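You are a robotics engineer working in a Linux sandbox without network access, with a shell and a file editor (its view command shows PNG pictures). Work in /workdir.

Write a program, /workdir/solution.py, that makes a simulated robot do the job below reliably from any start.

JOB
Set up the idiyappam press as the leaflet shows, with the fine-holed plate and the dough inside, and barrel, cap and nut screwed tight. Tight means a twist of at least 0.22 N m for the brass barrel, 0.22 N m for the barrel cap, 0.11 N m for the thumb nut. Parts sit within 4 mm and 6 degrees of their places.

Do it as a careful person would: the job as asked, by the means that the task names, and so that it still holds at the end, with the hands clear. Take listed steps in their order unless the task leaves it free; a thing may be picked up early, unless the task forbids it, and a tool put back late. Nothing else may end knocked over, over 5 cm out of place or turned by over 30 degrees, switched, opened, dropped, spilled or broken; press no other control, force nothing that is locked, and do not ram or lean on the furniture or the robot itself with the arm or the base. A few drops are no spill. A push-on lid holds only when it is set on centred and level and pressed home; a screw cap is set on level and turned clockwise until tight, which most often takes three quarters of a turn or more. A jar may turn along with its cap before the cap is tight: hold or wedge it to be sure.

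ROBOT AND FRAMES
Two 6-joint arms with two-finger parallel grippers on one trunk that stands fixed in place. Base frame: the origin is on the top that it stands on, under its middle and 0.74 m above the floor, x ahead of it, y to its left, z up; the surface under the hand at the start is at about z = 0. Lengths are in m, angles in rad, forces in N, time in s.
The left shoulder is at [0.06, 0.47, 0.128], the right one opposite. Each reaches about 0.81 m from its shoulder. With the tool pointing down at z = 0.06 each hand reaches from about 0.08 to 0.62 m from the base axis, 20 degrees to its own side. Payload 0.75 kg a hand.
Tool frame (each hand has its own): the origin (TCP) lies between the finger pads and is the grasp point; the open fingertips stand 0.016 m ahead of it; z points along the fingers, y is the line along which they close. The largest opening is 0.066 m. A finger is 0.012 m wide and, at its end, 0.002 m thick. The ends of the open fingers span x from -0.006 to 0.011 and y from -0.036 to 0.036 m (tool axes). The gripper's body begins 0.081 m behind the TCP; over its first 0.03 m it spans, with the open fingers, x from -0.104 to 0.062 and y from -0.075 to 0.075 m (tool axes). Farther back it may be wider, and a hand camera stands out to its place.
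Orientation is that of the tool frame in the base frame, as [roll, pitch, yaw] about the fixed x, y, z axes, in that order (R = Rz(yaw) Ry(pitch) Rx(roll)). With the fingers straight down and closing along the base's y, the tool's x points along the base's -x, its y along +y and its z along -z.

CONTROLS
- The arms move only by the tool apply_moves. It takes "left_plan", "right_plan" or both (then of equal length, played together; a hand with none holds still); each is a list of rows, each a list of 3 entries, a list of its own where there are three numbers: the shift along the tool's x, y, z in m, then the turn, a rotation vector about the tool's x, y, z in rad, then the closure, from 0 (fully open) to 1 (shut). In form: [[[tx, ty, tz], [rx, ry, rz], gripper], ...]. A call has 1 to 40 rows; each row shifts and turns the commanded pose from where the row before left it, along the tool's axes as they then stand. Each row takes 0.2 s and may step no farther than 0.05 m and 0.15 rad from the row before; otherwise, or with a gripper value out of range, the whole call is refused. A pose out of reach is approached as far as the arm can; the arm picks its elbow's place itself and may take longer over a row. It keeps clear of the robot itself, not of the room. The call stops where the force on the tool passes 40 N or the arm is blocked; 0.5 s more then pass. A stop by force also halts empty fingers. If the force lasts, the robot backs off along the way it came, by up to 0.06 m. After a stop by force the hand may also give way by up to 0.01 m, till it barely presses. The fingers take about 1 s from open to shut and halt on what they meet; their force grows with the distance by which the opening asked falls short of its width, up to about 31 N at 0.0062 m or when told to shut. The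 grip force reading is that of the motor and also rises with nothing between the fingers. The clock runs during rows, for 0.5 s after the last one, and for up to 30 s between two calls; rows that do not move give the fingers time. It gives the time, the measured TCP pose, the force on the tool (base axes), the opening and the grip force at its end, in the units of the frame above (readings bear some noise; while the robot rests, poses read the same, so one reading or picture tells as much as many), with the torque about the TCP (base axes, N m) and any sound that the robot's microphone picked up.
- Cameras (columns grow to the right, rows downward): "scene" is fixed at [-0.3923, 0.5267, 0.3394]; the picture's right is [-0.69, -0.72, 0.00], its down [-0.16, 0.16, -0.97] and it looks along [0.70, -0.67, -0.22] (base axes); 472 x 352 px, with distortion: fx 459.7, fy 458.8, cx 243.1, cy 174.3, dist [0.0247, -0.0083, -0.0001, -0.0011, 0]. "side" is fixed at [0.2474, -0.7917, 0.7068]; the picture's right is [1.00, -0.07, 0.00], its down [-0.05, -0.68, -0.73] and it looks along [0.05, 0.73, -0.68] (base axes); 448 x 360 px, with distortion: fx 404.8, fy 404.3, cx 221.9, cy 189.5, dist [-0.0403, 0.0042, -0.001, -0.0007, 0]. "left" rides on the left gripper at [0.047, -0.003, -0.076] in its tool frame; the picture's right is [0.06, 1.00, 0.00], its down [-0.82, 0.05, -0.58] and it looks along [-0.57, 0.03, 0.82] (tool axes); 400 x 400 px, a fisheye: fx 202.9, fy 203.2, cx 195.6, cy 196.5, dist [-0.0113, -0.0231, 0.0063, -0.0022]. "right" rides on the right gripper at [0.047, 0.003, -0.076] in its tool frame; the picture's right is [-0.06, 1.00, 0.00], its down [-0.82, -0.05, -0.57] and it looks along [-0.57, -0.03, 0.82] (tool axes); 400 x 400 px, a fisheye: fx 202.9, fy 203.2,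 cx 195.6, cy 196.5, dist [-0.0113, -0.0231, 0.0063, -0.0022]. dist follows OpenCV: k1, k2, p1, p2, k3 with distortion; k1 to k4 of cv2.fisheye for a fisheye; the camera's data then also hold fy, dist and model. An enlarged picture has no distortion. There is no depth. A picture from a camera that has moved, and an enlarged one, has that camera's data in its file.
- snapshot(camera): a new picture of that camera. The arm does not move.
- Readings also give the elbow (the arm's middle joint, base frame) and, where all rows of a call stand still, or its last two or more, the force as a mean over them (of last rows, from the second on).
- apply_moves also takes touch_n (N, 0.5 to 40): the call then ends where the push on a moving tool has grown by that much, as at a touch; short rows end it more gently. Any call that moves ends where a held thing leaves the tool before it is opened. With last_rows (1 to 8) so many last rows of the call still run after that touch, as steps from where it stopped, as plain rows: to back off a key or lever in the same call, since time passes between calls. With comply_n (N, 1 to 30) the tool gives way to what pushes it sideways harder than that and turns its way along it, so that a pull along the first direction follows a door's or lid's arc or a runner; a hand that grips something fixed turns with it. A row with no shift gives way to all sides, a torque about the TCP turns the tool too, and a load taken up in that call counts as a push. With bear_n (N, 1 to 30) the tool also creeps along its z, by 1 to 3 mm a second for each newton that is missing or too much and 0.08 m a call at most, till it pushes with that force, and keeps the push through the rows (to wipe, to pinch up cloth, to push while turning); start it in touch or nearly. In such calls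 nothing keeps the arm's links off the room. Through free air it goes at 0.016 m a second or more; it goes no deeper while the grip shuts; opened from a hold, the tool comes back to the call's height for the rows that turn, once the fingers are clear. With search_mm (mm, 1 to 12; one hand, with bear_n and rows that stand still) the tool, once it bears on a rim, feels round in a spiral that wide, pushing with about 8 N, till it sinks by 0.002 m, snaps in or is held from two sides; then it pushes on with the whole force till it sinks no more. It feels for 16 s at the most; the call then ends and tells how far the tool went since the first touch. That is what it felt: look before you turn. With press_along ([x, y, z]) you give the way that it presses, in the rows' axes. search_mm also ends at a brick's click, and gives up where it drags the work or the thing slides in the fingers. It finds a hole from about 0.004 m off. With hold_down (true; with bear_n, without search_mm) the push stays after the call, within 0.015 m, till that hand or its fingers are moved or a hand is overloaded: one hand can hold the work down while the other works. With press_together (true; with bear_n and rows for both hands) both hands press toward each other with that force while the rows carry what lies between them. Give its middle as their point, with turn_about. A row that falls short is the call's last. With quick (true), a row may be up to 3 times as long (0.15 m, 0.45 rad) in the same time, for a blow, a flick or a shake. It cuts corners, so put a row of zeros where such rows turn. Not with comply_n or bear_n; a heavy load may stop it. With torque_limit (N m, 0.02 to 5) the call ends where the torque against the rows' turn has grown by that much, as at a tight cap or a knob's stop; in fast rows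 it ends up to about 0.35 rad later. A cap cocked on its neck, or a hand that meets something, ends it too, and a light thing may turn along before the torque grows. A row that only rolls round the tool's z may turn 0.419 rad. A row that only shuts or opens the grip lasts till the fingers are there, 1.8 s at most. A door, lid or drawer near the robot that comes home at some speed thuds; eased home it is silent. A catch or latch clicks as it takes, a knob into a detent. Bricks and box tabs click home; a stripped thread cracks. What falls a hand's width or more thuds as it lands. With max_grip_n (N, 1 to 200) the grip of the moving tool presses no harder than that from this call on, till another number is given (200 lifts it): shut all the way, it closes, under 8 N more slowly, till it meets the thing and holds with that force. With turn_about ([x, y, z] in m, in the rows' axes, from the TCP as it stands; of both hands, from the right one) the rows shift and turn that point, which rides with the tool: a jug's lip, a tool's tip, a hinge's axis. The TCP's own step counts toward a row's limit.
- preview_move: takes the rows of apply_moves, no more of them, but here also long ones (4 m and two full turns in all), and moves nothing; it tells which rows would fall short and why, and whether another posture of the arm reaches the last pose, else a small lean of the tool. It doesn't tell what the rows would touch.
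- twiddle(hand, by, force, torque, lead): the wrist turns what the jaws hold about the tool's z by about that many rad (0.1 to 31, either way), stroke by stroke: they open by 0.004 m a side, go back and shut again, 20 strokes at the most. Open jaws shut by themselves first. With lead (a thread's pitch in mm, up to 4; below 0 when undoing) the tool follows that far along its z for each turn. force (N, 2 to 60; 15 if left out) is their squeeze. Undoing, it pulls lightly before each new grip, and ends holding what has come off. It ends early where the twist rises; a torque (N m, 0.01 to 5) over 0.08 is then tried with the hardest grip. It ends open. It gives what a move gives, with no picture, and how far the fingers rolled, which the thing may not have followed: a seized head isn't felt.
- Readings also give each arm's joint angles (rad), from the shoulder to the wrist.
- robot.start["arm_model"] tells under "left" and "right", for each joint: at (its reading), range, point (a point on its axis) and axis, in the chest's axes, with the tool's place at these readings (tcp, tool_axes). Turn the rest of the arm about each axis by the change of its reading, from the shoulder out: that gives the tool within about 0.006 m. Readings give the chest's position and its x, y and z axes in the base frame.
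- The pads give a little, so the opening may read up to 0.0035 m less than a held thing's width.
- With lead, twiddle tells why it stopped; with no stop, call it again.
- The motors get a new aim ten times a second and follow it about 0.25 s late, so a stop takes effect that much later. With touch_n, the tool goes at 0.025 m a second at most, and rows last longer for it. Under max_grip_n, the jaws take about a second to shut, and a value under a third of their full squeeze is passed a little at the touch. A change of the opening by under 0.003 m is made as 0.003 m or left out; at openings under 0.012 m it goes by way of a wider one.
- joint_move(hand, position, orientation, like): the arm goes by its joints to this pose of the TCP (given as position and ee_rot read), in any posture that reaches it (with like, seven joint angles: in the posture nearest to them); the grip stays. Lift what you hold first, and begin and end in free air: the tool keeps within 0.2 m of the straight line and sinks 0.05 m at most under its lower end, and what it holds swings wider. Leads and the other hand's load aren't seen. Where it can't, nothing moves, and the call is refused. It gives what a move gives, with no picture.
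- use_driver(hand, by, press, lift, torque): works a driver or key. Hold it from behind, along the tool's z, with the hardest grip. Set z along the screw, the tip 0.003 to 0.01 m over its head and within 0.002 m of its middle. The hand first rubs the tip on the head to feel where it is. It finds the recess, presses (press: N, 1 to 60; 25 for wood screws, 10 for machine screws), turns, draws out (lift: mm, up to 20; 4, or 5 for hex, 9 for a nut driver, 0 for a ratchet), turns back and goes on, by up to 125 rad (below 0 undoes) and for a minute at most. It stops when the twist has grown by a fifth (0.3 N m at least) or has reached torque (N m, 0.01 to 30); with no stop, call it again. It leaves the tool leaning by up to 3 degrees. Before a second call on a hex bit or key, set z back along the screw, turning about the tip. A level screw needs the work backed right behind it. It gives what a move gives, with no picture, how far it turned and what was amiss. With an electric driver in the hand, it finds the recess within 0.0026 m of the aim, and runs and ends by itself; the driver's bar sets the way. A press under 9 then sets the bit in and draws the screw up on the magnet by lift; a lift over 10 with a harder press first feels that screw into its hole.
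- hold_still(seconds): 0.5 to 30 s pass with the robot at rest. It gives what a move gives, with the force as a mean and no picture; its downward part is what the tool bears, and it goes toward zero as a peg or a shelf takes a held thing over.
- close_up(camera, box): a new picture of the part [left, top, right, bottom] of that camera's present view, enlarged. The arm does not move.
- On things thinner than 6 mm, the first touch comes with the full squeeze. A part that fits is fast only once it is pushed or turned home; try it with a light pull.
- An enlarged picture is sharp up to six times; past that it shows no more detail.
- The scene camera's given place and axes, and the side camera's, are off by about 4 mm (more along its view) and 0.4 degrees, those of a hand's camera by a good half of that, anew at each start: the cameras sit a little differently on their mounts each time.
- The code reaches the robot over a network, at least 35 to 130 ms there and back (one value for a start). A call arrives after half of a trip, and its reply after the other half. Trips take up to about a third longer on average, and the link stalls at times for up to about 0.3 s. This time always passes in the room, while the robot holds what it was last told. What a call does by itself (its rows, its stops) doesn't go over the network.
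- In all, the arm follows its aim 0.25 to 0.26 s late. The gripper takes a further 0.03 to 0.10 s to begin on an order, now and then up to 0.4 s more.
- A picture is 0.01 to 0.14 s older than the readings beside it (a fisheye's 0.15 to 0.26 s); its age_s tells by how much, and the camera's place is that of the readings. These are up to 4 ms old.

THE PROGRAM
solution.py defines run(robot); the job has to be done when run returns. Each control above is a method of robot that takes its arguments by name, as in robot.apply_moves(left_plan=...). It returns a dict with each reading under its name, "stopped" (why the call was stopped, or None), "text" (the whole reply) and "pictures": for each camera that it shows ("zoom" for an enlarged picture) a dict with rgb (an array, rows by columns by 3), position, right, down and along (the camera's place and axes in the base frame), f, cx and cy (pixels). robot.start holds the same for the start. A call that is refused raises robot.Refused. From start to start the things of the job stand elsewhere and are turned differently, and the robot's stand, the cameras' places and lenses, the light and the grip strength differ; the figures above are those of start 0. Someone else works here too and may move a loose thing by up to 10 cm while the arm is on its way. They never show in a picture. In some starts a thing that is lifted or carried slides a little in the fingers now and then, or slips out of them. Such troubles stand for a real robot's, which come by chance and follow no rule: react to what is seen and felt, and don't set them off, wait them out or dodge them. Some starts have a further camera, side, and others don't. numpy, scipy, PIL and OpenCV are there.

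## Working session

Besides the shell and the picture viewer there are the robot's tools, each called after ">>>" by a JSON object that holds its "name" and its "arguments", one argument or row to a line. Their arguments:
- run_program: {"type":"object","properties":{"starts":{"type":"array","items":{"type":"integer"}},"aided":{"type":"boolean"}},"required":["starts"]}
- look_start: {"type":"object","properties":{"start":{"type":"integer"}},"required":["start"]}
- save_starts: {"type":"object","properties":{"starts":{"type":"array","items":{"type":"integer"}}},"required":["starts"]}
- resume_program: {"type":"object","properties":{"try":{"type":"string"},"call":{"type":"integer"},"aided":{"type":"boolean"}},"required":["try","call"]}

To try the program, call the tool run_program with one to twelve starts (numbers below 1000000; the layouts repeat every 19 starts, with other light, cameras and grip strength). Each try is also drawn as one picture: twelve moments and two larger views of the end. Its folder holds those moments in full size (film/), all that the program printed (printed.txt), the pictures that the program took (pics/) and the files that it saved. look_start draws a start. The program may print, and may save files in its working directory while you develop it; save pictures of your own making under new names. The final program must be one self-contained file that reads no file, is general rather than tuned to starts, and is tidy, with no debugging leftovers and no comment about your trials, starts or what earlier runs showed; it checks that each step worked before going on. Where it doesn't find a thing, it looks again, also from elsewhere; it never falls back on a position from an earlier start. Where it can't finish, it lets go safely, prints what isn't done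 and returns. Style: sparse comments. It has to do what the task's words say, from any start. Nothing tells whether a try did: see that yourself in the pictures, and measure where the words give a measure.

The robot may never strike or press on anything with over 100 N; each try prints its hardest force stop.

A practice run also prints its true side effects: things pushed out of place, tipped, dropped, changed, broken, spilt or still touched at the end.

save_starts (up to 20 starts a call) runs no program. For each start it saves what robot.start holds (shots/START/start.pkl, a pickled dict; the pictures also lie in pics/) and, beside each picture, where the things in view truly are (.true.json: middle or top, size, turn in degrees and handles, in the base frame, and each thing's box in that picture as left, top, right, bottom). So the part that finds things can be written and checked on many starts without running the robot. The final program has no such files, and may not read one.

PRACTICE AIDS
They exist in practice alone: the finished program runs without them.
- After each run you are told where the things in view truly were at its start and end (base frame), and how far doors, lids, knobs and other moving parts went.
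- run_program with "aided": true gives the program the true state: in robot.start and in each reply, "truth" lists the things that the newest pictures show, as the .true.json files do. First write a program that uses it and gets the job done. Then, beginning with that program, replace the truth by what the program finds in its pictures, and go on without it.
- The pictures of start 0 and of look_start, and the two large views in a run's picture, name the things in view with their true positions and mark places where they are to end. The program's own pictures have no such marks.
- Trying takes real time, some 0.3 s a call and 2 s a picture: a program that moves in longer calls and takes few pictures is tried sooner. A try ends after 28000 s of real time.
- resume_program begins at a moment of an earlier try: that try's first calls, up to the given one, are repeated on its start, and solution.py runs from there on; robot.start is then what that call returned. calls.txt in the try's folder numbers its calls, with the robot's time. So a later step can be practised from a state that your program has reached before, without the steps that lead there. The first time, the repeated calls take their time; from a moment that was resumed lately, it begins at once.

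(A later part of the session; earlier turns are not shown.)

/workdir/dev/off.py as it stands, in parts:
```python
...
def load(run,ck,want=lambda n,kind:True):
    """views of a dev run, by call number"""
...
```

```bash
cd /workdir && cat > dev/zp.py <<'EOF'
"""when does the plunger sink"""
import pickle,sys,glob,numpy as np,re
for run in sorted(glob.glob('/workdir/runs/'+sys.argv[1]+'*')):
    L=pickle.load(open(run+'/log.pkl','rb')); marks={}
    for l in open(run+'/log.txt'):
        b=l[10:].strip()
        if not b.startswith(('->','fit','x','!!','entry')): marks[int(l[:4])]=b[:22]
    last=None; out=[]
    for n,k,r in L:
        T={t['name']:t for t in r.get('truth') or []}
        if 'brass plunger' in T and 0.16<T['brass plunger']['centre'][2]<0.176:
            z=T['brass plunger']['centre'][2]
            if z!=last:
                m=max(c for c in marks if c<r['call']); out.append(f"{r['call']}:{z}({marks[m]})")
            last=z
    print(run[-7:],*out)
EOF
python3 dev/zp.py 055; python3 dev/zp.py 048; python3 dev/lg.py 055_start50 90 103 | cut -c1-200
```

```text
start44 351:0.175(lower right [227 -86 1) 352:0.173(lower right [227 -86 1) 391:0.174(wiggle 2.7>-0.3 at 224) 392:0.173(wiggle 2.7>-0.3 at 224) 492:0.172(lower right [227 -86 2) 493:0.173(lower right [227 -86 2) 494:0.172(lower right [227 -86 2) 496:0.173(lower right [227 -86 1) 523:0.172(lower right [227 -86 2) 526:0.173(is_on_stem right) 540:0.174(close_on left plunger) 612:0.173(close_on right nut) 617:0.174(stroke right nut 5.200) 625:0.173(close_on right nut) 646:0.174(close_on right nut) 647:0.173(close_on right nut) 648:0.172(close_on right nut) 649:0.171(close_on right nut) 663:0.172(close_on left handle) 670:0.173(close_on right nut) 685:0.172(close_on right nut) 686:0.171(close_on right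 nut)
start45 271:0.173(lower right [ 196 -130) 327:0.174(lower right [ 196 -130) 328:0.173(lower right [ 196 -130) 329:0.174(lower right [ 196 -130) 331:0.173(lower right [ 196 -130) 431:0.172(lower right [ 197 -130) 432:0.173(lower right [ 197 -130) 463:0.174(is_on_stem right) 465:0.172(is_on_stem right) 466:0.171(is_on_stem right) 483:0.172(stroke right nut 5.200) 484:0.173(stroke right nut 5.200) 494:0.174(stroke right nut 5.200) 532:0.175(close_on right nut) 534:0.174(close_on right nut) 546:0.175(close_on right nut) 547:0.174(close_on right nut) 579:0.173(close_on right nut) 591:0.174(close_on right nut) 592:0.173(close_on right nut) 595:0.174(close_on right nut) 597:0.172(close_on right nut) 598:0.171(close_on right nut) 610:0.172(close_on right nut) 626:0.173(stroke right nut 5.200) 641:0.174(close_on right nut) 642:0.173(close_on right nut) 647:0.172(close_on right nut) 648:0.171(close_on right nut)
start49 255:0.174(lower right [200 41 12) 256:0.173(lower right [200 41 12) 312:0.174(wiggle 3.3>-0.9 at 190) 314:0.173(wiggle 3.3>-0.9 at 190) 317:0.174(wiggle 3.3>-0.9 at 190) 318:0.173(wiggle 3.3>-0.9 at 190) 432:0.174(lower left [200 42 213) 433:0.173(lower left [200 42 213) 434:0.171(lower left [200 42 213) 435:0.173(lower left [200 42 213) 467:0.172(lower right [199 41 22) 471:0.173(is_on_stem right) 498:0.174(close_on left nut) 524:0.175(close_on left nut) 525:0.174(close_on left nut) 540:0.175(close_on left nut) 542:0.174(close_on left nut) 560:0.173(close_on left nut) 562:0.174(stroke left nut 5.200 ) 573:0.173(close_on left nut) 574:0.174(close_on left nut) 576:0.173(close_on left nut) 589:0.174(close_on left nut) 590:0.173(close_on left nut) 608:0.174(close_on left nut) 612:0.173(close_on left nut) 620:0.174(close_on left nut) 622:0.173(close_on left nut)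 638:0.174(close_on left nut) 640:0.173(close_on left nut)
start50
start53 238:0.173(wiggle 3.2>-0.9 at 134) 399:0.172(lower right [185 -27 2) 400:0.173(lower right [185 -27 2)
start56 320:0.174(lower right [288 50 12) 322:0.173(lower right [288 50 12) 374:0.174(lower left [289 49 136) 375:0.173(lower left [289 49 136) 379:0.174(lower left [289 49 136) 381:0.173(lower left [289 49 136) 496:0.172(lower left [289 49 213) 497:0.174(lower left [289 49 213) 498:0.173(lower left [289 49 213) 530:0.174(lower right [287 50 22) 531:0.173(lower right [287 50 22) 534:0.171(is_on_stem right) 549:0.172(close_on right plunger) 553:0.173(stroke left nut 5.200 ) 562:0.174(close_on left nut) 565:0.173(close_on left nut) 571:0.174(close_on left nut) 574:0.173(close_on left nut) 583:0.174(close_on left nut) 587:0.173(stroke left nut 5.200 ) 592:0.174(close_on left nut) 607:0.173(close_on left nut) 614:0.174(close_on left nut) 631:0.172(close_on left nut) 634:0.173(stroke left nut 5.200 ) 649:0.171(close_on left nut) 650:0.17(close_on left nut) 661:0.171(close_on left nut) 678:0.172(stroke left nut 5.200 ) 696:0.171(close_on left nut) 710:0.172(close_on left nut) 712:0.171(close_on left nut)
start58 251:0.172(lower left [234 108 12) 252:0.173(lower left [234 108 12) 310:0.174(lower left [234 108 13) 311:0.173(lower left [234 108 13) 456:0.174(is_on_stem right) 458:0.173(is_on_stem right) 472:0.174(close_on right plunger) 557:0.173(close_on left nut) 558:0.172(close_on left nut) 560:0.173(stroke left nut 5.200 ) 593:0.172(close_on left nut) 594:0.171(close_on left nut) 610:0.172(stroke left nut 5.200 ) 622:0.173(stroke left nut 5.200 ) 631:0.171(close_on left nut)
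start60 264:0.174(lower right [196 13 12) 266:0.173(lower right [196 13 12) 445:0.174(lower left [196 14 214) 446:0.173(lower left [196 14 214) 477:0.174(lower right [197 13 22) 478:0.173(lower right [197 13 22) 481:0.171(is_on_stem right) 497:0.172(stroke left nut 5.200 ) 507:0.173(stroke left nut 5.200 ) 511:0.172(close_on left nut) 528:0.173(close_on left nut) 578:0.172(close_on left nut) 579:0.171(close_on left nut) 580:0.172(close_on left nut) 581:0.173(stroke left nut 5.200 ) 593:0.174(close_on left nut) 596:0.172(close_on left nut) 597:0.171(close_on left nut) 609:0.172(close_on left nut) 610:0.173(close_on left nut) 627:0.174(stroke left nut 5.200 ) 631:0.173(close_on left nut) 643:0.174(close_on left nut) 644:0.173(close_on left nut) 662:0.174(close_on left nut) 664:0.172(close_on left nut) 665:0.171(close_on left nut)
start62 279:0.174(lower right [229 32 12) 280:0.173(lower right [229 32 12) 335:0.174(lower left [228 30 137) 336:0.173(lower left [228 30 137) 342:0.174(lower left [228 30 137) 345:0.173(lower left [228 30 137) 503:0.172(lower left [227 31 213) 504:0.173(lower left [227 31 213) 505:0.174(lower left [227 31 213) 506:0.173(lower left [227 31 199) 554:0.174(close_on right plunger) 622:0.175(close_on left nut) 627:0.174(stroke left nut 5.200 ) 633:0.175(close_on left nut) 635:0.174(close_on left nut) 643:0.173(close_on left nut) 644:0.172(close_on left nut) 645:0.173(close_on left nut) 654:0.174(stroke left nut 5.200 ) 656:0.173(close_on left nut) 691:0.174(close_on right handle) 702:0.173(stroke left nut 5.200 ) 706:0.174(close_on left nut) 707:0.173(close_on left nut) 708:0.174(close_on left nut) 712:0.172(close_on left nut) 713:0.171(close_on left nut)
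start65 277:0.175(wiggle 4.5>2.4 at 137) 278:0.173(wiggle 4.5>2.4 at 137) 335:0.174(wiggle 2.7>-1.2 at 196) 336:0.173(wiggle 2.7>-1.2 at 196) 458:0.172(lower left [231 51 213) 459:0.173(lower left [231 51 213) 489:0.172(lower right [231 53 22) 490:0.173(is_on_stem right) 506:0.174(close_on right plunger) 536:0.175(close_on left nut) 538:0.174(close_on left nut) 544:0.175(close_on left nut) 546:0.174(close_on left nut) 579:0.173(close_on left nut) 580:0.172(close_on left nut) 581:0.173(close_on left nut) 597:0.172(close_on left nut) 598:0.171(close_on left nut) 610:0.172(close_on left nut) 611:0.171(close_on left nut) 612:0.172(close_on left nut) 626:0.173(stroke left nut 5.200 ) 641:0.174(close_on left nut) 642:0.173(close_on left nut) 643:0.174(close_on left nut) 644:0.173(close_on left nut) 646:0.172(close_on left nut) 647:0.171(close_on left nut) 661:0.172(close_on left nut) 662:0.173(close_on left nut)
start67 281:0.175(lower right [ 230 -106) 282:0.173(lower right [ 230 -106) 340:0.174(lower right [ 230 -106) 341:0.173(lower right [ 230 -106) 423:0.172(lower right [ 230 -106) 424:0.174(lower right [ 230 -106) 425:0.172(lower right [ 230 -106) 427:0.173(lower right [ 230 -106) 457:0.172(is_on_stem right) 458:0.171(is_on_stem right) 472:0.172(close_on left plunger) 475:0.173(stroke right nut 5.200) 488:0.174(close_on right nut) 508:0.173(stroke right nut 5.200) 514:0.174(close_on right nut) 523:0.173(stroke right nut 5.200) 526:0.174(close_on right nut) 529:0.173(close_on right nut) 535:0.174(close_on right nut) 538:0.173(stroke right nut 5.200) 544:0.174(close_on right nut) 545:0.171(close_on right nut) 547:0.172(close_on right nut) 551:0.173(stroke right nut 5.200) 575:0.174(close_on right nut) 577:0.173(close_on right nut) 598:0.174(close_on right nut) 603:0.173(stroke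 right nut 5.200) 608:0.174(close_on right nut) 611:0.173(close_on right nut) 628:0.174(close_on right nut) 630:0.173(close_on right nut)
start72 252:0.173(lower right [185 -28 1)
start38 248:0.173(lower right [290 -81 1) 382:0.171(lower right [290 -81 2) 383:0.167(lower right [290 -81 2) 384:0.165(lower right [290 -81 2) 385:0.164(lower right [290 -81 2) 386:0.172(lower right [290 -81 2) 387:0.173(lower right [290 -81 2) 467:0.172(lower right [291 -82 2) 468:0.173(lower right [291 -82 2) 501:0.172(lower right [290 -82 2) 502:0.17(lower right [290 -82 2) 503:0.172(lower right [290 -82 2) 520:0.173(stroke right nut 5.200) 590:0.172(close_on right nut) 591:0.171(close_on right nut) 592:0.172(close_on right nut) 604:0.171(close_on right nut) 606:0.172(close_on right nut) 608:0.173(close_on right nut) 622:0.172(close_on right nut) 639:0.173(stroke right nut 5.200) 651:0.172(close_on right nut) 656:0.173(close_on right nut)
start40 245:0.175(lower right [268 -88 1) 246:0.173(lower right [268 -88 1) 284:0.171(lower right [268 -88 1) 285:0.173(lower right [268 -88 1) 454:0.172(lower right [268 -89 2) 455:0.173(lower right [268 -89 2) 469:0.174(close_on left plunger) 504:0.173(close_on right nut) 505:0.174(close_on right nut) 514:0.173(close_on right nut) 515:0.174(close_on right nut) 521:0.173(stroke right nut 5.200) 522:0.174(close_on right nut) 529:0.173(stroke right nut 5.200) 532:0.174(close_on right nut) 538:0.173(stroke right nut 5.200) 539:0.174(close_on right nut) 559:0.173(close_on right nut) 570:0.174(close_on right nut) 572:0.173(close_on right nut) 585:0.174(close_on left handle) 592:0.173(close_on right nut) 593:0.174(close_on right nut) 611:0.173(close_on right nut) 629:0.172(close_on right nut)
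start42 231:0.173(wiggle 2.5>-0.4 at 123) 287:0.174(lower left [229 33 136) 288:0.173(lower left [229 33 136) 298:0.174(lower left [229 33 136) 299:0.173(lower left [229 33 136) 413:0.171(wiggle 2.9>-0.3 at 217) 414:0.17(wiggle 2.9>-0.3 at 217) 415:0.169(lower left [230 33 200) 416:0.168(lower left [230 33 200) 417:0.166(wiggle 2.8>1.6 at 207) 419:0.165(wiggle 2.8>3.1 at 205) 421:0.173(wiggle 5.5>5.1 at 203) 538:0.172(lower right [228 31 22) 539:0.17(lower right [228 31 22) 540:0.173(lower right [228 31 22) 556:0.174(close_on right plunger) 572:0.173(stroke left nut 5.200 ) 581:0.174(close_on left nut) 589:0.173(close_on left nut) 592:0.174(stroke left nut 5.200 ) 597:0.173(close_on left nut) 598:0.174(close_on left nut) 606:0.173(stroke left nut 5.200 ) 607:0.174(close_on left nut) 619:0.175(close_on left nut) 620:0.174(close_on left nut) 626:0.175(close_on left nut) 629:0.174(stroke left nut 5.200 ) 638:0.173(close_on left nut) 651:0.174(close_on left nut) 656:0.172(close_on left nut) 657:0.171(close_on left nut) 669:0.173(close_on left nut) 670:0.172(close_on left nut) 671:0.171(close_on left nut) 685:0.172(stroke left nut 5.200 ) 693:0.174(close_on left nut) 694:0.173(close_on left nut) 702:0.172(close_on left nut) 703:0.173(close_on left nut) 708:0.17(close_on left nut) 709:0.169(close_on left nut) 725:0.17(close_on left nut) 727:0.171(close_on left nut)
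start44
start45 279:0.174(lower right [191 -64 1) 280:0.173(lower right [191 -64 1) 346:0.172(lower right [191 -64 1) 347:0.173(lower right [191 -64 1) 444:0.174(lower right [191 -64 2) 447:0.173(lower right [191 -64 1) 478:0.171(lower right [190 -63 2) 479:0.17(lower right [190 -63 2) 480:0.168(lower right [190 -63 2) 481:0.173(lower right [190 -63 2) 532:0.171(lower left [191 -64 22) 533:0.17(lower left [191 -64 22) 537:0.165(wiggle 2.6>2.4 at 227) 539:0.172(wiggle 2.6>2.4 at 227) 540:0.173(wiggle 2.6>2.4 at 227)
start47 258:0.174(lower right [182 65 12) 259:0.173(lower right [182 65 12) 443:0.174(lower left [182 65 200) 445:0.173(lower left [182 65 200) 474:0.172(lower right [181 65 22) 475:0.171(lower right [181 65 22) 489:0.172(close_on right plunger) 492:0.173(stroke left nut 5.200 ) 519:0.174(close_on left nut) 521:0.173(close_on left nut) 527:0.174(close_on left nut) 537:0.173(close_on left nut) 543:0.174(close_on left nut) 562:0.172(close_on left nut) 565:0.173(stroke left nut 5.200 ) 580:0.171(close_on left nut) 591:0.172(close_on left nut) 606:0.173(close_on right handle) 612:0.174(close_on left nut) 615:0.173(close_on left nut) 627:0.172(close_on left nut) 628:0.171(close_on left nut) 643:0.172(close_on left nut)
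start49 246:0.175(lower right [199 41 12) 247:0.173(lower right [199 41 12) 305:0.171(lower left [199 42 137) 306:0.173(lower left [199 42 137) 311:0.174(wiggle 2.7>-1.0 at 177) 312:0.173(wiggle 2.7>-1.0 at 177) 314:0.174(wiggle 2.7>-1.0 at 177) 316:0.173(wiggle 2.7>-1.0 at 177) 419:0.172(lower left [200 42 213) 420:0.173(lower left [200 42 213)
start50 404:0.175(lower right [ 260 -100) 405:0.173(lower right [ 260 -100) 449:0.174(lower right [ 260 -100) 450:0.173(lower right [ 260 -100) 539:0.171(lower right [ 260 -100) 540:0.173(lower right [ 260 -100) 543:0.172(lower right [ 260 -100) 544:0.173(lower right [ 260 -100) 569:0.174(lower right [ 260 -100) 570:0.173(lower right [ 260 -100) 602:0.174(close_on right nut) 667:0.173(close_on right nut) 668:0.172(close_on right nut) 669:0.173(close_on right nut) 683:0.174(close_on right nut) 685:0.172(close_on right nut) 686:0.171(close_on right nut) 697:0.172(close_on right nut) 711:0.173(close_on left handle) 745:0.174(close_on right nut) 746:0.173(close_on right nut)
start51 237:0.175(lower right [256 -47 1) 238:0.173(lower right [256 -47 1) 370:0.174(lower right [256 -47 1) 371:0.173(lower right [256 -47 1) 401:0.171(lower right [256 -47 2) 402:0.173(lower right [256 -47 2) 421:0.174(stroke right nut 5.200) 424:0.173(close_on right nut) 425:0.174(close_on right nut) 433:0.173(close_on right nut) 440:0.174(close_on right nut) 441:0.173(close_on right nut) 442:0.174(close_on right nut) 444:0.173(stroke right nut 5.200) 448:0.174(close_on right nut) 449:0.175(close_on right nut) 451:0.174(close_on right nut) 460:0.173(close_on right nut) 462:0.174(close_on right nut) 490:0.172(close_on right nut) 493:0.173(stroke right nut 5.200) 539:0.174(close_on right nut) 553:0.172(close_on right nut) 554:0.171(close_on right nut) 570:0.172(close_on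 right nut)
start52 294:0.175(lower right [224 64 12) 295:0.174(lower right [224 64 12) 296:0.173(lower right [224 64 12) 359:0.174(lower left [223 63 136) 360:0.173(lower left [223 63 136) 476:0.174(lower left [223 63 199) 477:0.173(lower left [223 63 199) 510:0.17(lower right [224 64 22) 528:0.171(stroke left nut 5.200 ) 530:0.172(stroke left nut 5.200 ) 544:0.173(stroke left nut 5.200 ) 561:0.174(close_on left nut) 563:0.173(close_on left nut) 564:0.174(stroke left nut 5.200 ) 582:0.173(close_on left nut) 585:0.174(stroke left nut 5.200 ) 610:0.172(close_on left nut) 613:0.173(stroke left nut 5.200 ) 626:0.174(close_on left nut) 628:0.172(close_on left nut) 629:0.171(close_on left nut) 640:0.173(close_on left nut) 661:0.174(close_on left nut) 664:0.173(close_on left nut) 694:0.174(close_on left nut) 695:0.173(close_on left nut)
start54 391:0.172(lower right [ 300 -123) 392:0.173(lower right [ 300 -123) 534:0.171(lower right [ 301 -123) 535:0.173(lower right [ 301 -123) 537:0.174(lower right [ 301 -123) 539:0.173(lower right [ 301 -123) 605:0.172(lower right [ 301 -122) 606:0.171(lower right [ 301 -122) 621:0.172(stroke right nut 5.200) 622:0.173(stroke right nut 5.200) 634:0.174(close_on right nut) 637:0.173(stroke right nut 5.200) 641:0.174(close_on right nut) 645:0.173(stroke right nut 5.200) 652:0.174(close_on right nut) 655:0.173(stroke right nut 5.200) 663:0.174(close_on right nut) 665:0.173(close_on right nut) 671:0.174(close_on right nut) 674:0.173(stroke right nut 5.200) 683:0.174(close_on right nut) 686:0.173(stroke right nut 5.200) 694:0.174(close_on right nut) 703:0.172(close_on right nut) 704:0.171(close_on right nut) 705:0.172(close_on right nut) 710:0.173(stroke right nut 5.200) 718:0.172(close_on right nut) 719:0.173(close_on right nut) 732:0.174(close_on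 right nut) 734:0.173(close_on right nut) 752:0.174(close_on right nut) 756:0.173(close_on right nut) 769:0.172(close_on right nut) 770:0.171(close_on right nut) 787:0.172(close_on right nut)
start55 337:0.175(lower right [329 69 12) 338:0.173(lower right [329 69 12) 437:0.174(lower left [329 69 136) 438:0.173(lower left [329 69 136) 571:0.172(lower left [329 69 213) 572:0.171(lower left [329 69 213) 574:0.169(lower left [329 69 199) 576:0.168(wiggle 2.9>0.8 at 208) 577:0.166(wiggle 3.5>2.3 at 206) 578:0.173(wiggle 3.5>2.3 at 206) 579:0.172(wiggle 3.9>0.0 at 200) 580:0.173(wiggle 3.9>0.0 at 200) 610:0.172(lower right [328 69 22) 611:0.17(lower right [328 69 22) 612:0.171(lower right [328 69 22) 629:0.172(stroke left nut 5.200 ) 633:0.173(stroke left nut 5.200 ) 652:0.174(stroke left nut 5.200 ) 657:0.173(close_on left nut) 658:0.174(close_on left nut) 665:0.173(close_on left nut) 666:0.174(close_on left nut) 685:0.173(close_on left nut) 687:0.174(close_on left nut) 695:0.173(close_on left nut) 696:0.174(close_on left nut) 709:0.173(close_on left nut) 712:0.174(stroke left nut 5.200 ) 721:0.173(close_on left nut) 722:0.172(close_on left nut) 723:0.171(close_on left nut) 724:0.172(close_on left nut) 740:0.173(close_on left nut) 751:0.175(close_on left nut) 752:0.172(close_on left nut) 772:0.173(stroke left nut 5.200 ) 776:0.172(close_on left nut) 777:0.173(close_on left nut) 788:0.172(close_on left nut) 802:0.173(close_on left nut)
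# 055_start50
91 171 fit barrel q0.78 d [0.2 0.1 -0.1 -0. 0. -0. ] at [143.2 76.7 33.9] L96.8 err [1.4 1. -0. ]
93 173 fit barrel q0.77 d [-0.2 -0.1 0.4 -0. 0. 0. ] at [143. 76.7 34.2] L96.8 err [1.2 0.9 0.3]
93 173 close_on left barrel
94 174 -> close_on w48.6
96 176 fit barrel q0.76 d [0.1 0.2 -0.1 -0.1 0. -0.1] at [142.6 79.6 69.7] L96.8 err [1.8 0.8 0.8]
96 176 put_on left barrel
99 187 fit barrel q0.78 d [-0. -0.1 -0. -0.1 0. -0. ] at [244.1 -157.8 83.1] L0.5 err [3. 0.7 0. ]
100 187 fit stand q0.68 d [0.9 -0.2 0.5 -0. -0. 0.1] at [261.7 -101.1 0.5] L0.0 err [3.6 1. 1. ]
102 190 fit barrel q0.16 d [2.3 7.3 -0.4 3. -1.1 -0.1] at [261.2 -95.4 85.3] L3.2 err [5.5 9.3 0.2]
102 190 x the barrel is not seen between the fingers
102 190 x the barrel is not seen between the fingers
102 190 == recover: ck_102
102 190 recover barrel
102 190 free_hands
102 190 set_aside left
103 192 put_down left [143 77 34]L97 [-7 0 46]L120
```

```bash
cd /workdir && wc -l src/*.py && cat src/j_job.py
```

```text
  122 src/a_math.py
  148 src/b_shapes.py
  119 src/c_things.py
  169 src/d_view.py
  194 src/e_arm.py
  120 src/f_room.py
  228 src/g_find.py
  221 src/h_cell.py
  122 src/i_plan.py
  510 src/j_job.py
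 1953 total


# ---------------------------------------------------------------- handling

UPRIGHT = [0.008, 0.008, 0.002, 0.005, 0.005, 0.3]
AT_SEAT = [0.002, 0.002, 0.002, 0.01, 0.01, 0.2]
LEVEL = [0.002, 0.002, 0.0001, 0.001, 0.001, 0.2]
ASKEW = [0.003, 0.003, 0.004, 0.06, 0.06, 0.2]
SEEN = 0.55


class Handling(Cell):
    """Taking parts up and putting them down."""

    def top(self):
        return max(part.T[2, 3] + part.length for part in (self.kit.stand, *self.fitted))

    def is_over_press(self, T):
        return apart(T, self.kit.stand.T) < 0.04 and T[2, 3] > 0.04

    def look_at(self, arm, thing, spread=NEAR_BY, made_of=()):
        """Corrects the thing's pose from a close-up; tells whether it was seen."""
        view = arm.close_up(apply(thing.T, thing.shape.points), 0.012)
        fit = best_fit([view], thing.shape, thing.T, spread, self.hiders(thing, *made_of))
        if fit.quality > SEEN:
            thing.T = fit.T if thing.period else matched(thing, fit.T, thing.T)
        return fit.quality > SEEN

    def look_in_hand(self, arm):
        part, shape = arm.load, arm.load.shape
        if part is self.kit.dough:
            part.T = part.T @ spin(heading(arm.tool[:3, 1] @ part.T[:3, :3]) - np.pi / 2)
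            shape = Shape((DOUGH, np.diag([1, min((arm.width + MM) / part.width, 1), 1, 1])))
        view = arm.close_up(apply(part.T, shape.points), 0.008)
        fit = best_fit([view], shape, part.T, [0.003, 0.001, 0.003, 0.015, part.sway, 0.05], axes=view.tool[:3, :3])
        if fit.quality > SEEN:
            part.T, arm.in_hand = fit.T, inverse(view.tool) @ fit.T
        return fit.quality > SEEN

    def approach(self, arm, part, G, away, opening):
        """Brings the open hand to the grip G, looking at the part on the way."""
        arm.open_to(opening)
        self.travel(arm, backed(part.T @ G, away))
        for distance in (0.4 * away, 0, 0):
            before = part.T
            if not self.look_at(arm, part):
                raise Trouble(f"the {part.name} is not where it was")
            if part is not self.kit.handle:
                G = spin(heading(before[:3, 0] @ part.T[:3, :3])) @ G
            miss = norm(gap(part.T @ G, arm.tool)[:3])
            if distance or miss > 0.005:
                arm.slide(backed(part.T @ G, distance), rest=2)
            elif miss > 1.2 * MM:
                arm.settle(part.T @ G, 1.2 * MM)

    def close_on(self, arm, part):
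        arm.shut(part.squeeze)
        if not part.fills(arm.width):
            raise Trouble(f"the {part.name} is not between the fingers")

    def pick(self, arm, part, G):
        on_press = self.is_over_press(part.T)
        self.park(arm.mate)
        self.approach(arm, part, G, part.away if on_press else APPROACH, part.opening)
        self.close_on(arm, part)
        arm.in_hand = inverse(arm.tool) @ part.T
        arm.in_hand[1, 3] -= apply(arm.in_hand, part.height * UP)[1]
        rested = not on_press and any(abs(lean(rest) - lean(part.T)) < 0.1 for rest in part.rests)
        arm.load, arm.taken_from = part, (part.T, inverse(arm.in_hand)) if rested else None
        lift = max(self.top() + 0.012 - part.T[2, 3], 0.015) if on_press else LIFT
        arm.slide(shifted(arm.tool, lift * UP), rest=2)
        self.look_in_hand(arm)

    def let_go(self, arm, away=APPROACH):
        part, arm.load, arm.in_hand = arm.load, None, None
        arm.open_to(part.opening, rest=1)
        arm.slide(backed(arm.tool, away), rest=2)

    def put_down(self, arm, T, G):
        part = arm.load
        goal = T @ G @ arm.in_hand
        goal = pose(T[:3, 3], swing(goal[:3, 2], T[:3, 2]) @ goal[:3, :3])
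        self.travel(arm, arm.holding(shifted(goal, LIFT * UP)))
        self.look_in_hand(arm)
        goal = matched(part, goal, part.T)
        arm.slide(arm.holding(shifted(goal, -MM * UP)), step=0.008, rest=2, free=False)
        self.let_go(arm)
        part.T = goal
        self.look_at(arm, part)

    def draw_out(self, part, rooms):
        """Slides a part that no hand can take to an opener place, with a fingertip pressed lightly on its top."""
        ways = [] if self.is_over_press(part.T) else list(rakes(part, rooms))
        if not ways:
            raise Trouble(f"neither hand can take the {part.name}")
        _, arm, tool, shift = min(ways, key=lambda way: way[0])
        self.park(arm.mate)
        arm.open_to(OPENING)
        self.travel(arm, shifted(tool, LIFT * UP))
        for height in (0.015, 0.004, -0.004):
            before = part.centre()
            if not self.look_at(arm, part):
                raise Trouble(f"the {part.name} is not where it was")
            tool = shifted(tool, part.centre() - before)
            arm.slide(shifted(tool, height * UP), step=0.004, rest=2, free=height > 0)
        arm.trace(line(shifted(tool, -0.004 * UP), shifted(tool, shift - 0.004 * UP), 0.004), rest=1, free=False)
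        arm.slide(shifted(tool, shift + LIFT * UP), rest=2)
        part.T = shifted(part.T, shift)
        if not self.look_at(arm, part):
            raise Trouble(f"the {part.name} did not follow the fingertip")

    def set_aside(self, arm):
        """Puts the load back where it was, or on a free spot."""
        part, room = arm.load, self.room(arm)
        if self.is_over_press(part.T):
            arm.slide(shifted(arm.tool, max(self.top() + 0.012 - part.T[2, 3], 0) * UP), step=0.005)
        G = inverse(arm.in_hand)
        rest = min(part.rests, key=lambda rest: abs(lean(rest) - lean(part.T)))
        spots = [(T, G) for T in free_places(part, rest, room, around(8))]
        for place in [arm.taken_from] * bool(arm.taken_from) + spots:
            q = arm.reach(place[0] @ place[1])
            if arm.load and q is not None and room.gap(q, part.opening) > 2 * MM:
                with contextlib.suppress(Trouble):
                    return self.put_down(arm, *place)
            if arm.load and not part.fills(arm.width):
                return None
        raise Trouble(f"there is no place to put the {part.name} down")

    def free_hands(self):
        """Empties both hands without dropping anything and draws them back."""
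        for arm in self.arms:
            if arm.load and arm.load.fills(arm.width):
                self.set_aside(arm)
            arm.load = arm.in_hand = None
            if self.kit.stand.T is not None and self.room(arm).gap(arm.q, arm.width) < 0.012:
                arm.open_to(arm.width + 0.02, rest=1)
                for away in (0.025, 0.02, 0.02):
                    with contextlib.suppress(Trouble):
                        arm.slide(backed(arm.tool, away))
            arm.open_to(OPENING)


# ---------------------------------------------------------------- the job

STROKE = 5.2
SQUARE_TOP = 0.014  # above the handle's seat
FEELING = ((0.0065, 95, 15), (0.0015, 19, 9))  # the handle's height, and its turn forth and back in degrees
STEM_HOLD, HANDLE_HOLD = ((-0.003, 0, 0.042), (0, 0.08)), ((-0.064, 0, 0.008), (0, -0.15, -0.3))
LOOKS = np.array([(45, 28, 0), (25, 25, 35), (45, 55, 20), (-60, 0, 0), (10, 20, 50), (0, 60, 40), (20, 20, 0),
                  (0, 0, 0)]) * MM


class Job(Handling):
    def __init__(self, robot):
        super().__init__(robot)
        self.to_do, self.tight = list(self.kit.parts), []

    def upright_arm(self, T, slack):
        """The arm that works best pointing straight down over the stand at T, or None."""
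        costs = {}
        for arm in self.arms:
            R = rot_z(heading(T[:3, 3] - arm.shoulder)) @ DOWN
            qs = [arm.reach(pose(T[:3, 3] + z * UP, R), slack) for z in (0.12, 0.265)]
            if all(q is not None for q in qs):
                costs[arm] = strain(qs[1])
        return min(costs, key=costs.get, default=None)

    def turner(self):
        arm = self.upright_arm(self.kit.stand.T, 0.2)
        if arm is None:
            raise Trouble("no hand reaches over the press")
        return arm

    def place_stand(self):
        """Slides the stand, as little as will do, if no hand can screw the parts on where it is."""
        kit, stand = self.kit, self.kit.stand
        if self.upright_arm(stand.T, 0.2 if self.fitted else 0.8):
            return
        held = next((part for part in (kit.cap, kit.barrel) if part in self.fitted), stand)
        rooms = [self.room(arm, stand, *self.fitted, alone=True) for arm in self.arms]
        here = holds(held, held.T, [self.room(arm, held, alone=True) for arm in self.arms], slant=30 * DEG)
        options = []
        for shift in np.mgrid[-0.16:0.161:0.008, -0.16:0.161:0.008, 0:1].reshape(3, -1).T:
            if norm(shift) < 0.16 and self.upright_arm(shifted(stand.T, shift), 1.3):
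                space = min(rooms[0].load_gap(stand.shape, T) for T in line(stand.T, shifted(stand.T, shift), 0.02))
                options += [(20 * norm(shift) + 3 * np.exp(-space / 0.01) + cost, arm, G, shift)
                            for (arm, _), (cost, G) in here.items()
                            if space > 0.004 and arm.reach(shifted(held.T @ G, shift)) is not None]
        if not options:
            raise Trouble("there is no place for the stand within reach")
        _, arm, G, shift = min(options, key=lambda option: option[0])
        self.park(arm.mate)
        self.approach(arm, held, G, APPROACH, held.opening)
        self.close_on(arm, held)
        self.move_press(shifted(stand.T, arm.drag(shift)))
        arm.open_to(held.opening, rest=1)
        arm.slide(backed(arm.tool, APPROACH), rest=2)
        self.look_at_press(arm)
        if self.upright_arm(stand.T, 0.5) is None:
            raise Trouble("the stand is still out of reach")

    def seat(self, part):
        """The part's pose on the press. The handle goes on a quarter turn from there, across the hand at the stem."""
        kit, host = self.kit, part.host
        middle = np.r_[apply(host.T, host.length * UP)[:2], host.T[2, 3] + part.seat - host.seat]
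        if part is not kit.handle:
            return pose(middle)
        hold = side_hold(self.room(self.turner().mate, part, kit.plunger, kit.nut, alone=True), kit.cap, *STEM_HOLD)
        return pose(middle, rot_z(hold[0] if hold else 0))

    def fetch(self, part):
        """Gets the part into a hand, held so that it can be put on."""
        rooms = [self.room(arm, part, alone=True) for arm in self.arms]
        T = shifted(self.seat(part), (part.drop(part.grip(0, 0)) + 0.003) * UP)
        goals = holds(part, T, rooms, 0.3, part.away, self.top() + 0.012 - T[2, 3], part.slant)
        for _ in range(5):
            away = part.away if self.is_over_press(part.T) else APPROACH
            hop = next_hop(part, {key: cost for key, (cost, _) in goals.items()}, rooms, away)
            if hop is None:
                self.draw_out(part, rooms)
                continue
            arm, G, stop = hop
            self.pick(arm, part, G)
            if stop is None:
                return arm
            self.put_down(arm, *stop)
        raise Trouble(f"no good grip was found on the {part.name}")

    def look_at_press(self, arm, host=None):
        """Corrects the poses of the press and of the part on it that is to take the next one."""
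        stand = self.kit.stand
        firm = [part for part in self.tight if part is not self.kit.nut]
        press = self.kit.press(firm)
        press.T = pose(stand.T[:3, 3] * [1, 1, 0], rot_z(heading(stand.T[:, 0])))
        self.move_press(press.T)
        if not self.look_at(arm, press, UPRIGHT, [stand, *firm]):
            raise Trouble("the stand is not where it was")
        self.move_press(press.T)
        if host in self.fitted:
            host.T = stand.T @ pose(host.seat * UP, rot_z(heading(host.T[:3, 0] @ stand.T[:3, :3])))
            self.look_at(arm, host, AT_SEAT)

    def hover(self, arm, part):
        """The best turn of the part on its seat, and a tool pose beside the press from which to see both."""
        room, seat, options = self.room(arm), self.seat(part), []
        turns, sides = (around(2), (-2, 2)) if part is self.kit.handle else (around(24), (-1, 1))
        mouth = 0.025 * circle(1, 0.3) + np.r_[seat[:2, 3], self.top()]
        for (rank, (ahead, beside, back)), side in itertools.product(enumerate(LOOKS), sides):
            ways = []
            for turn in turns:
                tool = arm.holding(seat @ spin(turn))
                above = shifted(tool, (self.top() + 0.012 - seat[2, 3]) * UP)
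                look = shifted(backed(above, back), [-ahead, side * beside] @ unit(above[:3, :2].T * [1, 1, 0]))
                qs = [arm.reach(T, 0.2) for T in (tool, above, look)]
                if all(q is not None for q in qs) and np.ptp(qs, axis=0).max() < 1:
                    clear = min(room.hand_gap(T, arm.width) for T in (above, look))
                    cost = sum(map(strain, qs)) + 0.1 * abs(qs[0][5]) + 3 * np.exp(-clear / 0.006) + 0.5 * rank
                    ways.append((cost, (seat @ spin(turn))[:3, :3], look, qs[2]))
            for cost, R, look, q in sorted(ways, key=lambda way: way[0])[:1]:
                options.append((cost + 8 * max(0.7 - arm.sight(q, mouth), 0), R, look))
        if not options:
            raise Trouble(f"the {arm.side} hand cannot bring the {part.name} over the press")
        return min(options, key=lambda option: option[0])[1:]

    def lower(self, arm, T, press=0.0):
        """Lowers the load to T in short stages and feels round where it is held up; tells whether it got there."""
        part = arm.load
        drop = part.T[2, 3] - T[2, 3]
        for height in np.linspace(drop, -press, int(abs(drop + press) / 0.004) + 2)[1:]:
            goal, due = arm.holding(shifted(T, height * UP)), T[2, 3] + max(height, 0)
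            arm.slide(goal, step=0.002, rest=1, free=False)
            if part.T[2, 3] - due < 2.5 * MM:
                arm.learn(arm.angles(shifted(goal, 0.6 * (arm.tool[2, 3] - goal[2, 3]) * UP)) - arm.offsets, 0.6)
            else:
                arm.feel_round(goal)
                if part.T[2, 3] - due > 4 * MM:
                    return False
        return True

    def find_square(self, arm, T):
        """Turns the handle till it has dropped over the plunger's square, and back to the middle of its play."""
        way = np.copysign(1, arm.sign * arm.q[5])
        for height, forth, back in FEELING:
            turns = way * DEG * np.r_[np.arange(0, forth, 4), np.linspace(forth, forth - back, 4)]
            arm.trace([arm.holding(shifted(T, height * UP) @ spin(a)) for a in turns], free=False)
            T = T @ spin(turns[-1])
        return T

    def is_on_stem(self, arm):
        """Looks how high the nut is over the handle: the readings don't show a nut that stands on the stem's tip."""
        nut, handle = self.kit.nut, self.kit.handle
        self.look_in_hand(arm)
        view = arm.close_up(apply(handle.T, handle.shape.points), 0.012)
        fit = best_fit([view], handle.shape, handle.T, ASKEW, self.hiders(handle))
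        return apply(inverse(fit.T), nut.T[:3, 3])[2] - handle.length < nut.rise + 3 * MM

    def insert(self, arm, part, T):
        """Lowers the part to its seat T, or to the start of its thread; tells whether it got there."""
        if part is self.kit.handle:
            if not self.lower(arm, shifted(T, SQUARE_TOP * UP), 0.004):
                return False
            T = self.find_square(arm, T)
        T = shifted(T, part.drop(inverse(arm.in_hand)) * UP)
        if part is not self.kit.nut:
            return self.lower(arm, T, 0 if part.rim else 1.5 * MM)
        if self.lower(arm, T) and self.is_on_stem(arm):
            return True
        arm.feel_round(arm.holding(T))
        return self.is_on_stem(arm)

    def is_seated(self, arm, part, rise):
        """Looks whether the part sits level at its place, that far above its seat."""
        self.look_at_press(arm, part.host)
        place = pose(self.seat(part)[:3, 3] + rise * UP, rot_z(heading(part.T[:, 0])))
        for spread in (ASKEW, LEVEL):
            part.T = place
            if self.look_at(arm, part, spread) and norm(gap(part.T, place)[:3]) < 3.5 * MM and lean(part.T) < 5 * DEG:
                return True
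        return False

    def put_on(self, arm, part):
        for _ in range(4):
            R, look = self.hover(arm, part)
            self.travel(arm, look)
            self.look_in_hand(arm)
            self.look_at_press(arm, part.host)
            T = pose(self.seat(part)[:3, 3], R)
            above = shifted(T, (self.top() + 0.012 - T[2, 3]) * UP)
            arm.slide(arm.holding(above), rest=2)
            if not self.look_in_hand(arm):
                raise Trouble(f"the {part.name} is not seen between the fingers")
            if self.lower(arm, shifted(above, -0.009 * UP)):
                arm.settle(arm.holding(shifted(above, -0.01 * UP)), 0.6 * MM, 3)
                if self.insert(arm, part, T):
                    T = pose(T[:3, 3] + part.rise * UP, rot_z(heading(part.T[:, 0])))
                    self.let_go(arm, part.away)
                    part.T = T
                    if not self.is_seated(arm, part, part.rise):
                        raise Trouble(f"the {part.name} does not sit at its place")
                    return
            arm.slide(shifted(arm.tool, (above[2, 3] - part.T[2, 3]) * UP), step=0.004)
        raise Trouble(f"the {part.name} does not go down to its place")

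    def take_from_above(self, arm, part, wrist):
        """Sets the open fingers round a part on the press, with the wrist rolled that far."""
        if not self.is_over_press(arm.tool) or lean(arm.tool) < np.pi - 0.1:
            level = rot_z(heading(part.T[:3, 3] - arm.shoulder) - wrist)
            part.T = pose(part.T[:3, 3], level)
            self.approach(arm, part, part.grip(0, 0), part.away, part.opening)
        arm.roll(wrist - arm.sign * arm.q[5], 0.41)
        if not self.look_at(arm, part, AT_SEAT):
            raise Trouble(f"the {part.name} is not seen on the press")
        part.T = pose(part.T[:3, 3], rot_z(heading(-arm.tool[:, 0])))
        arm.settle(part.T @ part.grip(0, 0), 0.8 * MM)
        arm.relax()

    def stroke(self, arm, part, angle, limit):
        """Turns the part clockwise with one grip; gives how far, and whether the twist reached the limit."""
        self.take_from_above(arm, part, -np.sign(angle) * STROKE / 2)
        self.close_on(arm, part)
        start = arm.q[5]
        push = 0.008 if part is not self.kit.nut and angle > 0 else 0
        stopped = arm.roll(angle, 0.14, part.pitch, push, torque_limit=limit)
        tight, turned = stopped and "torque" in str(arm.reply["stopped"]), arm.sign * (arm.q[5] - start)
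        arm.relax()
        arm.open_to(part.opening)
        if stopped and not tight:
            raise Trouble(f"the {arm.side} hand was stopped while turning the {part.name}")
        return turned, tight

    def screw(self, arm, part, limit):
        """Turns the part down; tells whether the twist met the limit, and met it again at once with a new grip."""
        to_go, stops = (part.rise / part.pitch + 1.5) * 2 * np.pi, 0
        for _ in range(20):
            turned, tight = self.stroke(arm, part, STROKE, limit)
            room_left = part.T[2, 3] - part.host.T[2, 3] - (part.seat - part.host.seat)
            part.T = shifted(part.T, -np.clip(turned * part.pitch / (2 * np.pi), 0, max(room_left, 0)) * UP)
            to_go, stops = to_go - turned, tight + stops * (tight and turned < 0.7)
            if stops > 1 or to_go < 0:
                break
        arm.slide(backed(arm.tool, part.away), rest=2)
        return stops > 1

    def screw_against(self, arm, limit, held, guide, way, G):
        """Turns the nut while the other hand holds a part from the side, with the grip G in the guide's frame."""
        helper = arm.mate
        if not self.is_over_press(arm.tool):
            self.park(arm)
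        guide.T = matched(guide, guide.T, spin(way))
        self.approach(helper, guide, G, APPROACH, held.opening)
        helper.relax()
        self.close_on(helper, held)
        tight = self.screw(arm, self.kit.nut, limit)
        helper.open_to(held.opening, rest=1)
        helper.slide(backed(helper.tool, APPROACH))
        self.park(helper)
        return tight

    def screw_nut(self, arm):
        """The stem is held till the nut has clamped the handle in the middle of its play, and then the handle."""
        kit, torque = self.kit, self.kit.nut.torque
        hold = side_hold(self.room(arm.mate, kit.plunger, alone=True), kit.cap, *STEM_HOLD)
        if hold:
            self.screw_against(arm, 0.7 * torque, kit.plunger, kit.cap, *hold)
        hold = side_hold(self.room(arm.mate, kit.handle, alone=True), kit.handle, *HANDLE_HOLD)
        if not hold:
            raise Trouble("no hand can hold the handle")
        self.turn_handle(arm, hold[0], np.pi, 6 * DEG)
        return self.screw_against(arm, 1.7 * torque, kit.handle, kit.handle, *hold)

    def tighten(self, part):
        arm = self.turner()
        self.park(arm.mate)
        if not (self.screw_nut(arm) if part is self.kit.nut else self.screw(arm, part, 1.4 * part.torque)):
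            raise Trouble(f"the {part.name} does not get tight")
        if not self.is_seated(arm, part, 0):
            self.stroke(arm, part, -STROKE, 2 * part.torque)
            raise Trouble(f"the {part.name} has jammed on its thread")

    def look_round(self, arm, part, heights=(0,)):
        """Looks for the part at these heights over its seat, turned in any way; tells whether it was seen."""
        middle = self.kit.stand.T[:3, 3] + part.seat * UP
        turns = around(24)[:12] if part is self.kit.handle else [0]
        places = [pose(middle + height * UP, rot_z(turn)) for height in heights for turn in turns]
        view = arm.close_up(np.concatenate([apply(T, part.shape.points) for T in places]), 0.012)
        fit = max((Fit([view], part.shape, T, ASKEW, self.hiders(part), WIDE[1:]) for T in places), key=quality)
        if fit.quality > SEEN:
            part.T = fit.T
        return fit.quality > SEEN

    def turn_handle(self, arm, way, period, within):
        """Turns nut, handle and plunger as one, till the handle has that heading, give or take whole periods."""
        kit = self.kit
        if not self.is_over_press(arm.tool):
            self.park(arm.mate)
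            self.take_from_above(arm, kit.nut, 0)
            arm.slide(backed(arm.tool, kit.nut.away), rest=2)
        way -= heading(kit.stand.T[:, 0])
        for _ in range(5):
            if not self.look_round(arm, kit.handle):
                raise Trouble("the handle is not seen on the press")
            self.look_at_press(arm, kit.handle)
            off = wrap(heading(kit.handle.T[:, 0]) - heading(kit.stand.T[:, 0]) - way, period)
            if abs(off) < within:
                return
            self.take_from_above(arm, kit.nut, -off / 2)
            self.close_on(arm, kit.nut)
            arm.roll(off, 0.08)
            arm.open_to(kit.nut.opening, rest=1)
            arm.slide(backed(arm.tool, kit.nut.away), rest=2)
        raise Trouble("the handle does not turn as it should")

    def mount(self, part):
        if part not in self.fitted:
            self.place_stand()
            if part.T is None:
                raise Trouble(f"the {part.name} is not to be seen")
            self.put_on(self.fetch(part), part)
            self.fitted.append(part)
        if part.torque and part not in self.tight:
            self.tighten(part)
            self.tight.append(part)
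        if part is self.kit.nut:
            self.turn_handle(self.turner(), heading(self.kit.stand.T[:, 0]), np.pi / 3, 2 * DEG)  # as in the leaflet

    def find_on_press(self, part):
        """Looks for the part at its seat and above it; if it sits well, it counts as put on."""
        arm = self.face(part.centre(self.seat(part)))
        if self.look_round(arm, part, part.rise + np.array([0, 0.008, 0.016])):
            seen = part.T
            if self.is_seated(arm, part, part.rise):
                self.fitted.append(part)
            else:
                part.T = seen

    def recover(self, part):
        """Frees the hands and looks at everything again; a part that is not on the table may be on the press."""
        handle = self.kit.handle
        self.free_hands()
        at_press = part.T is not None and self.is_over_press(part.T)
        self.take_stock(part if self.calibrated else None)
        if handle in self.fitted:
            self.look_round(self.face(handle.centre()), handle)
        if part not in self.fitted and (at_press or part.T is None):
            self.find_on_press(part)

    def work(self):
        """Mounts the parts in their order. After a trouble it looks at everything again and goes on from there."""
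        troubles, tries = (Trouble, self.robot.Refused), 0
        while self.to_do and tries < 5:
            try:
                if tries or not self.calibrated:
                    self.recover(self.to_do[0])
                self.mount(self.to_do[0])
                self.to_do.pop(0)
                tries = 0
            except troubles as trouble:
                print(f"Trouble: {trouble}.")
                tries += 1
        with contextlib.suppress(*troubles):
            self.free_hands()
        for arm in self.arms:
            with contextlib.suppress(*troubles):
                self.park(arm)


def run(robot):
    job = Job(robot)
    job.work()
    print("Not done: " + ", ".join(part.name for part in job.to_do) + "." if job.to_do else "The press is set up.")
```

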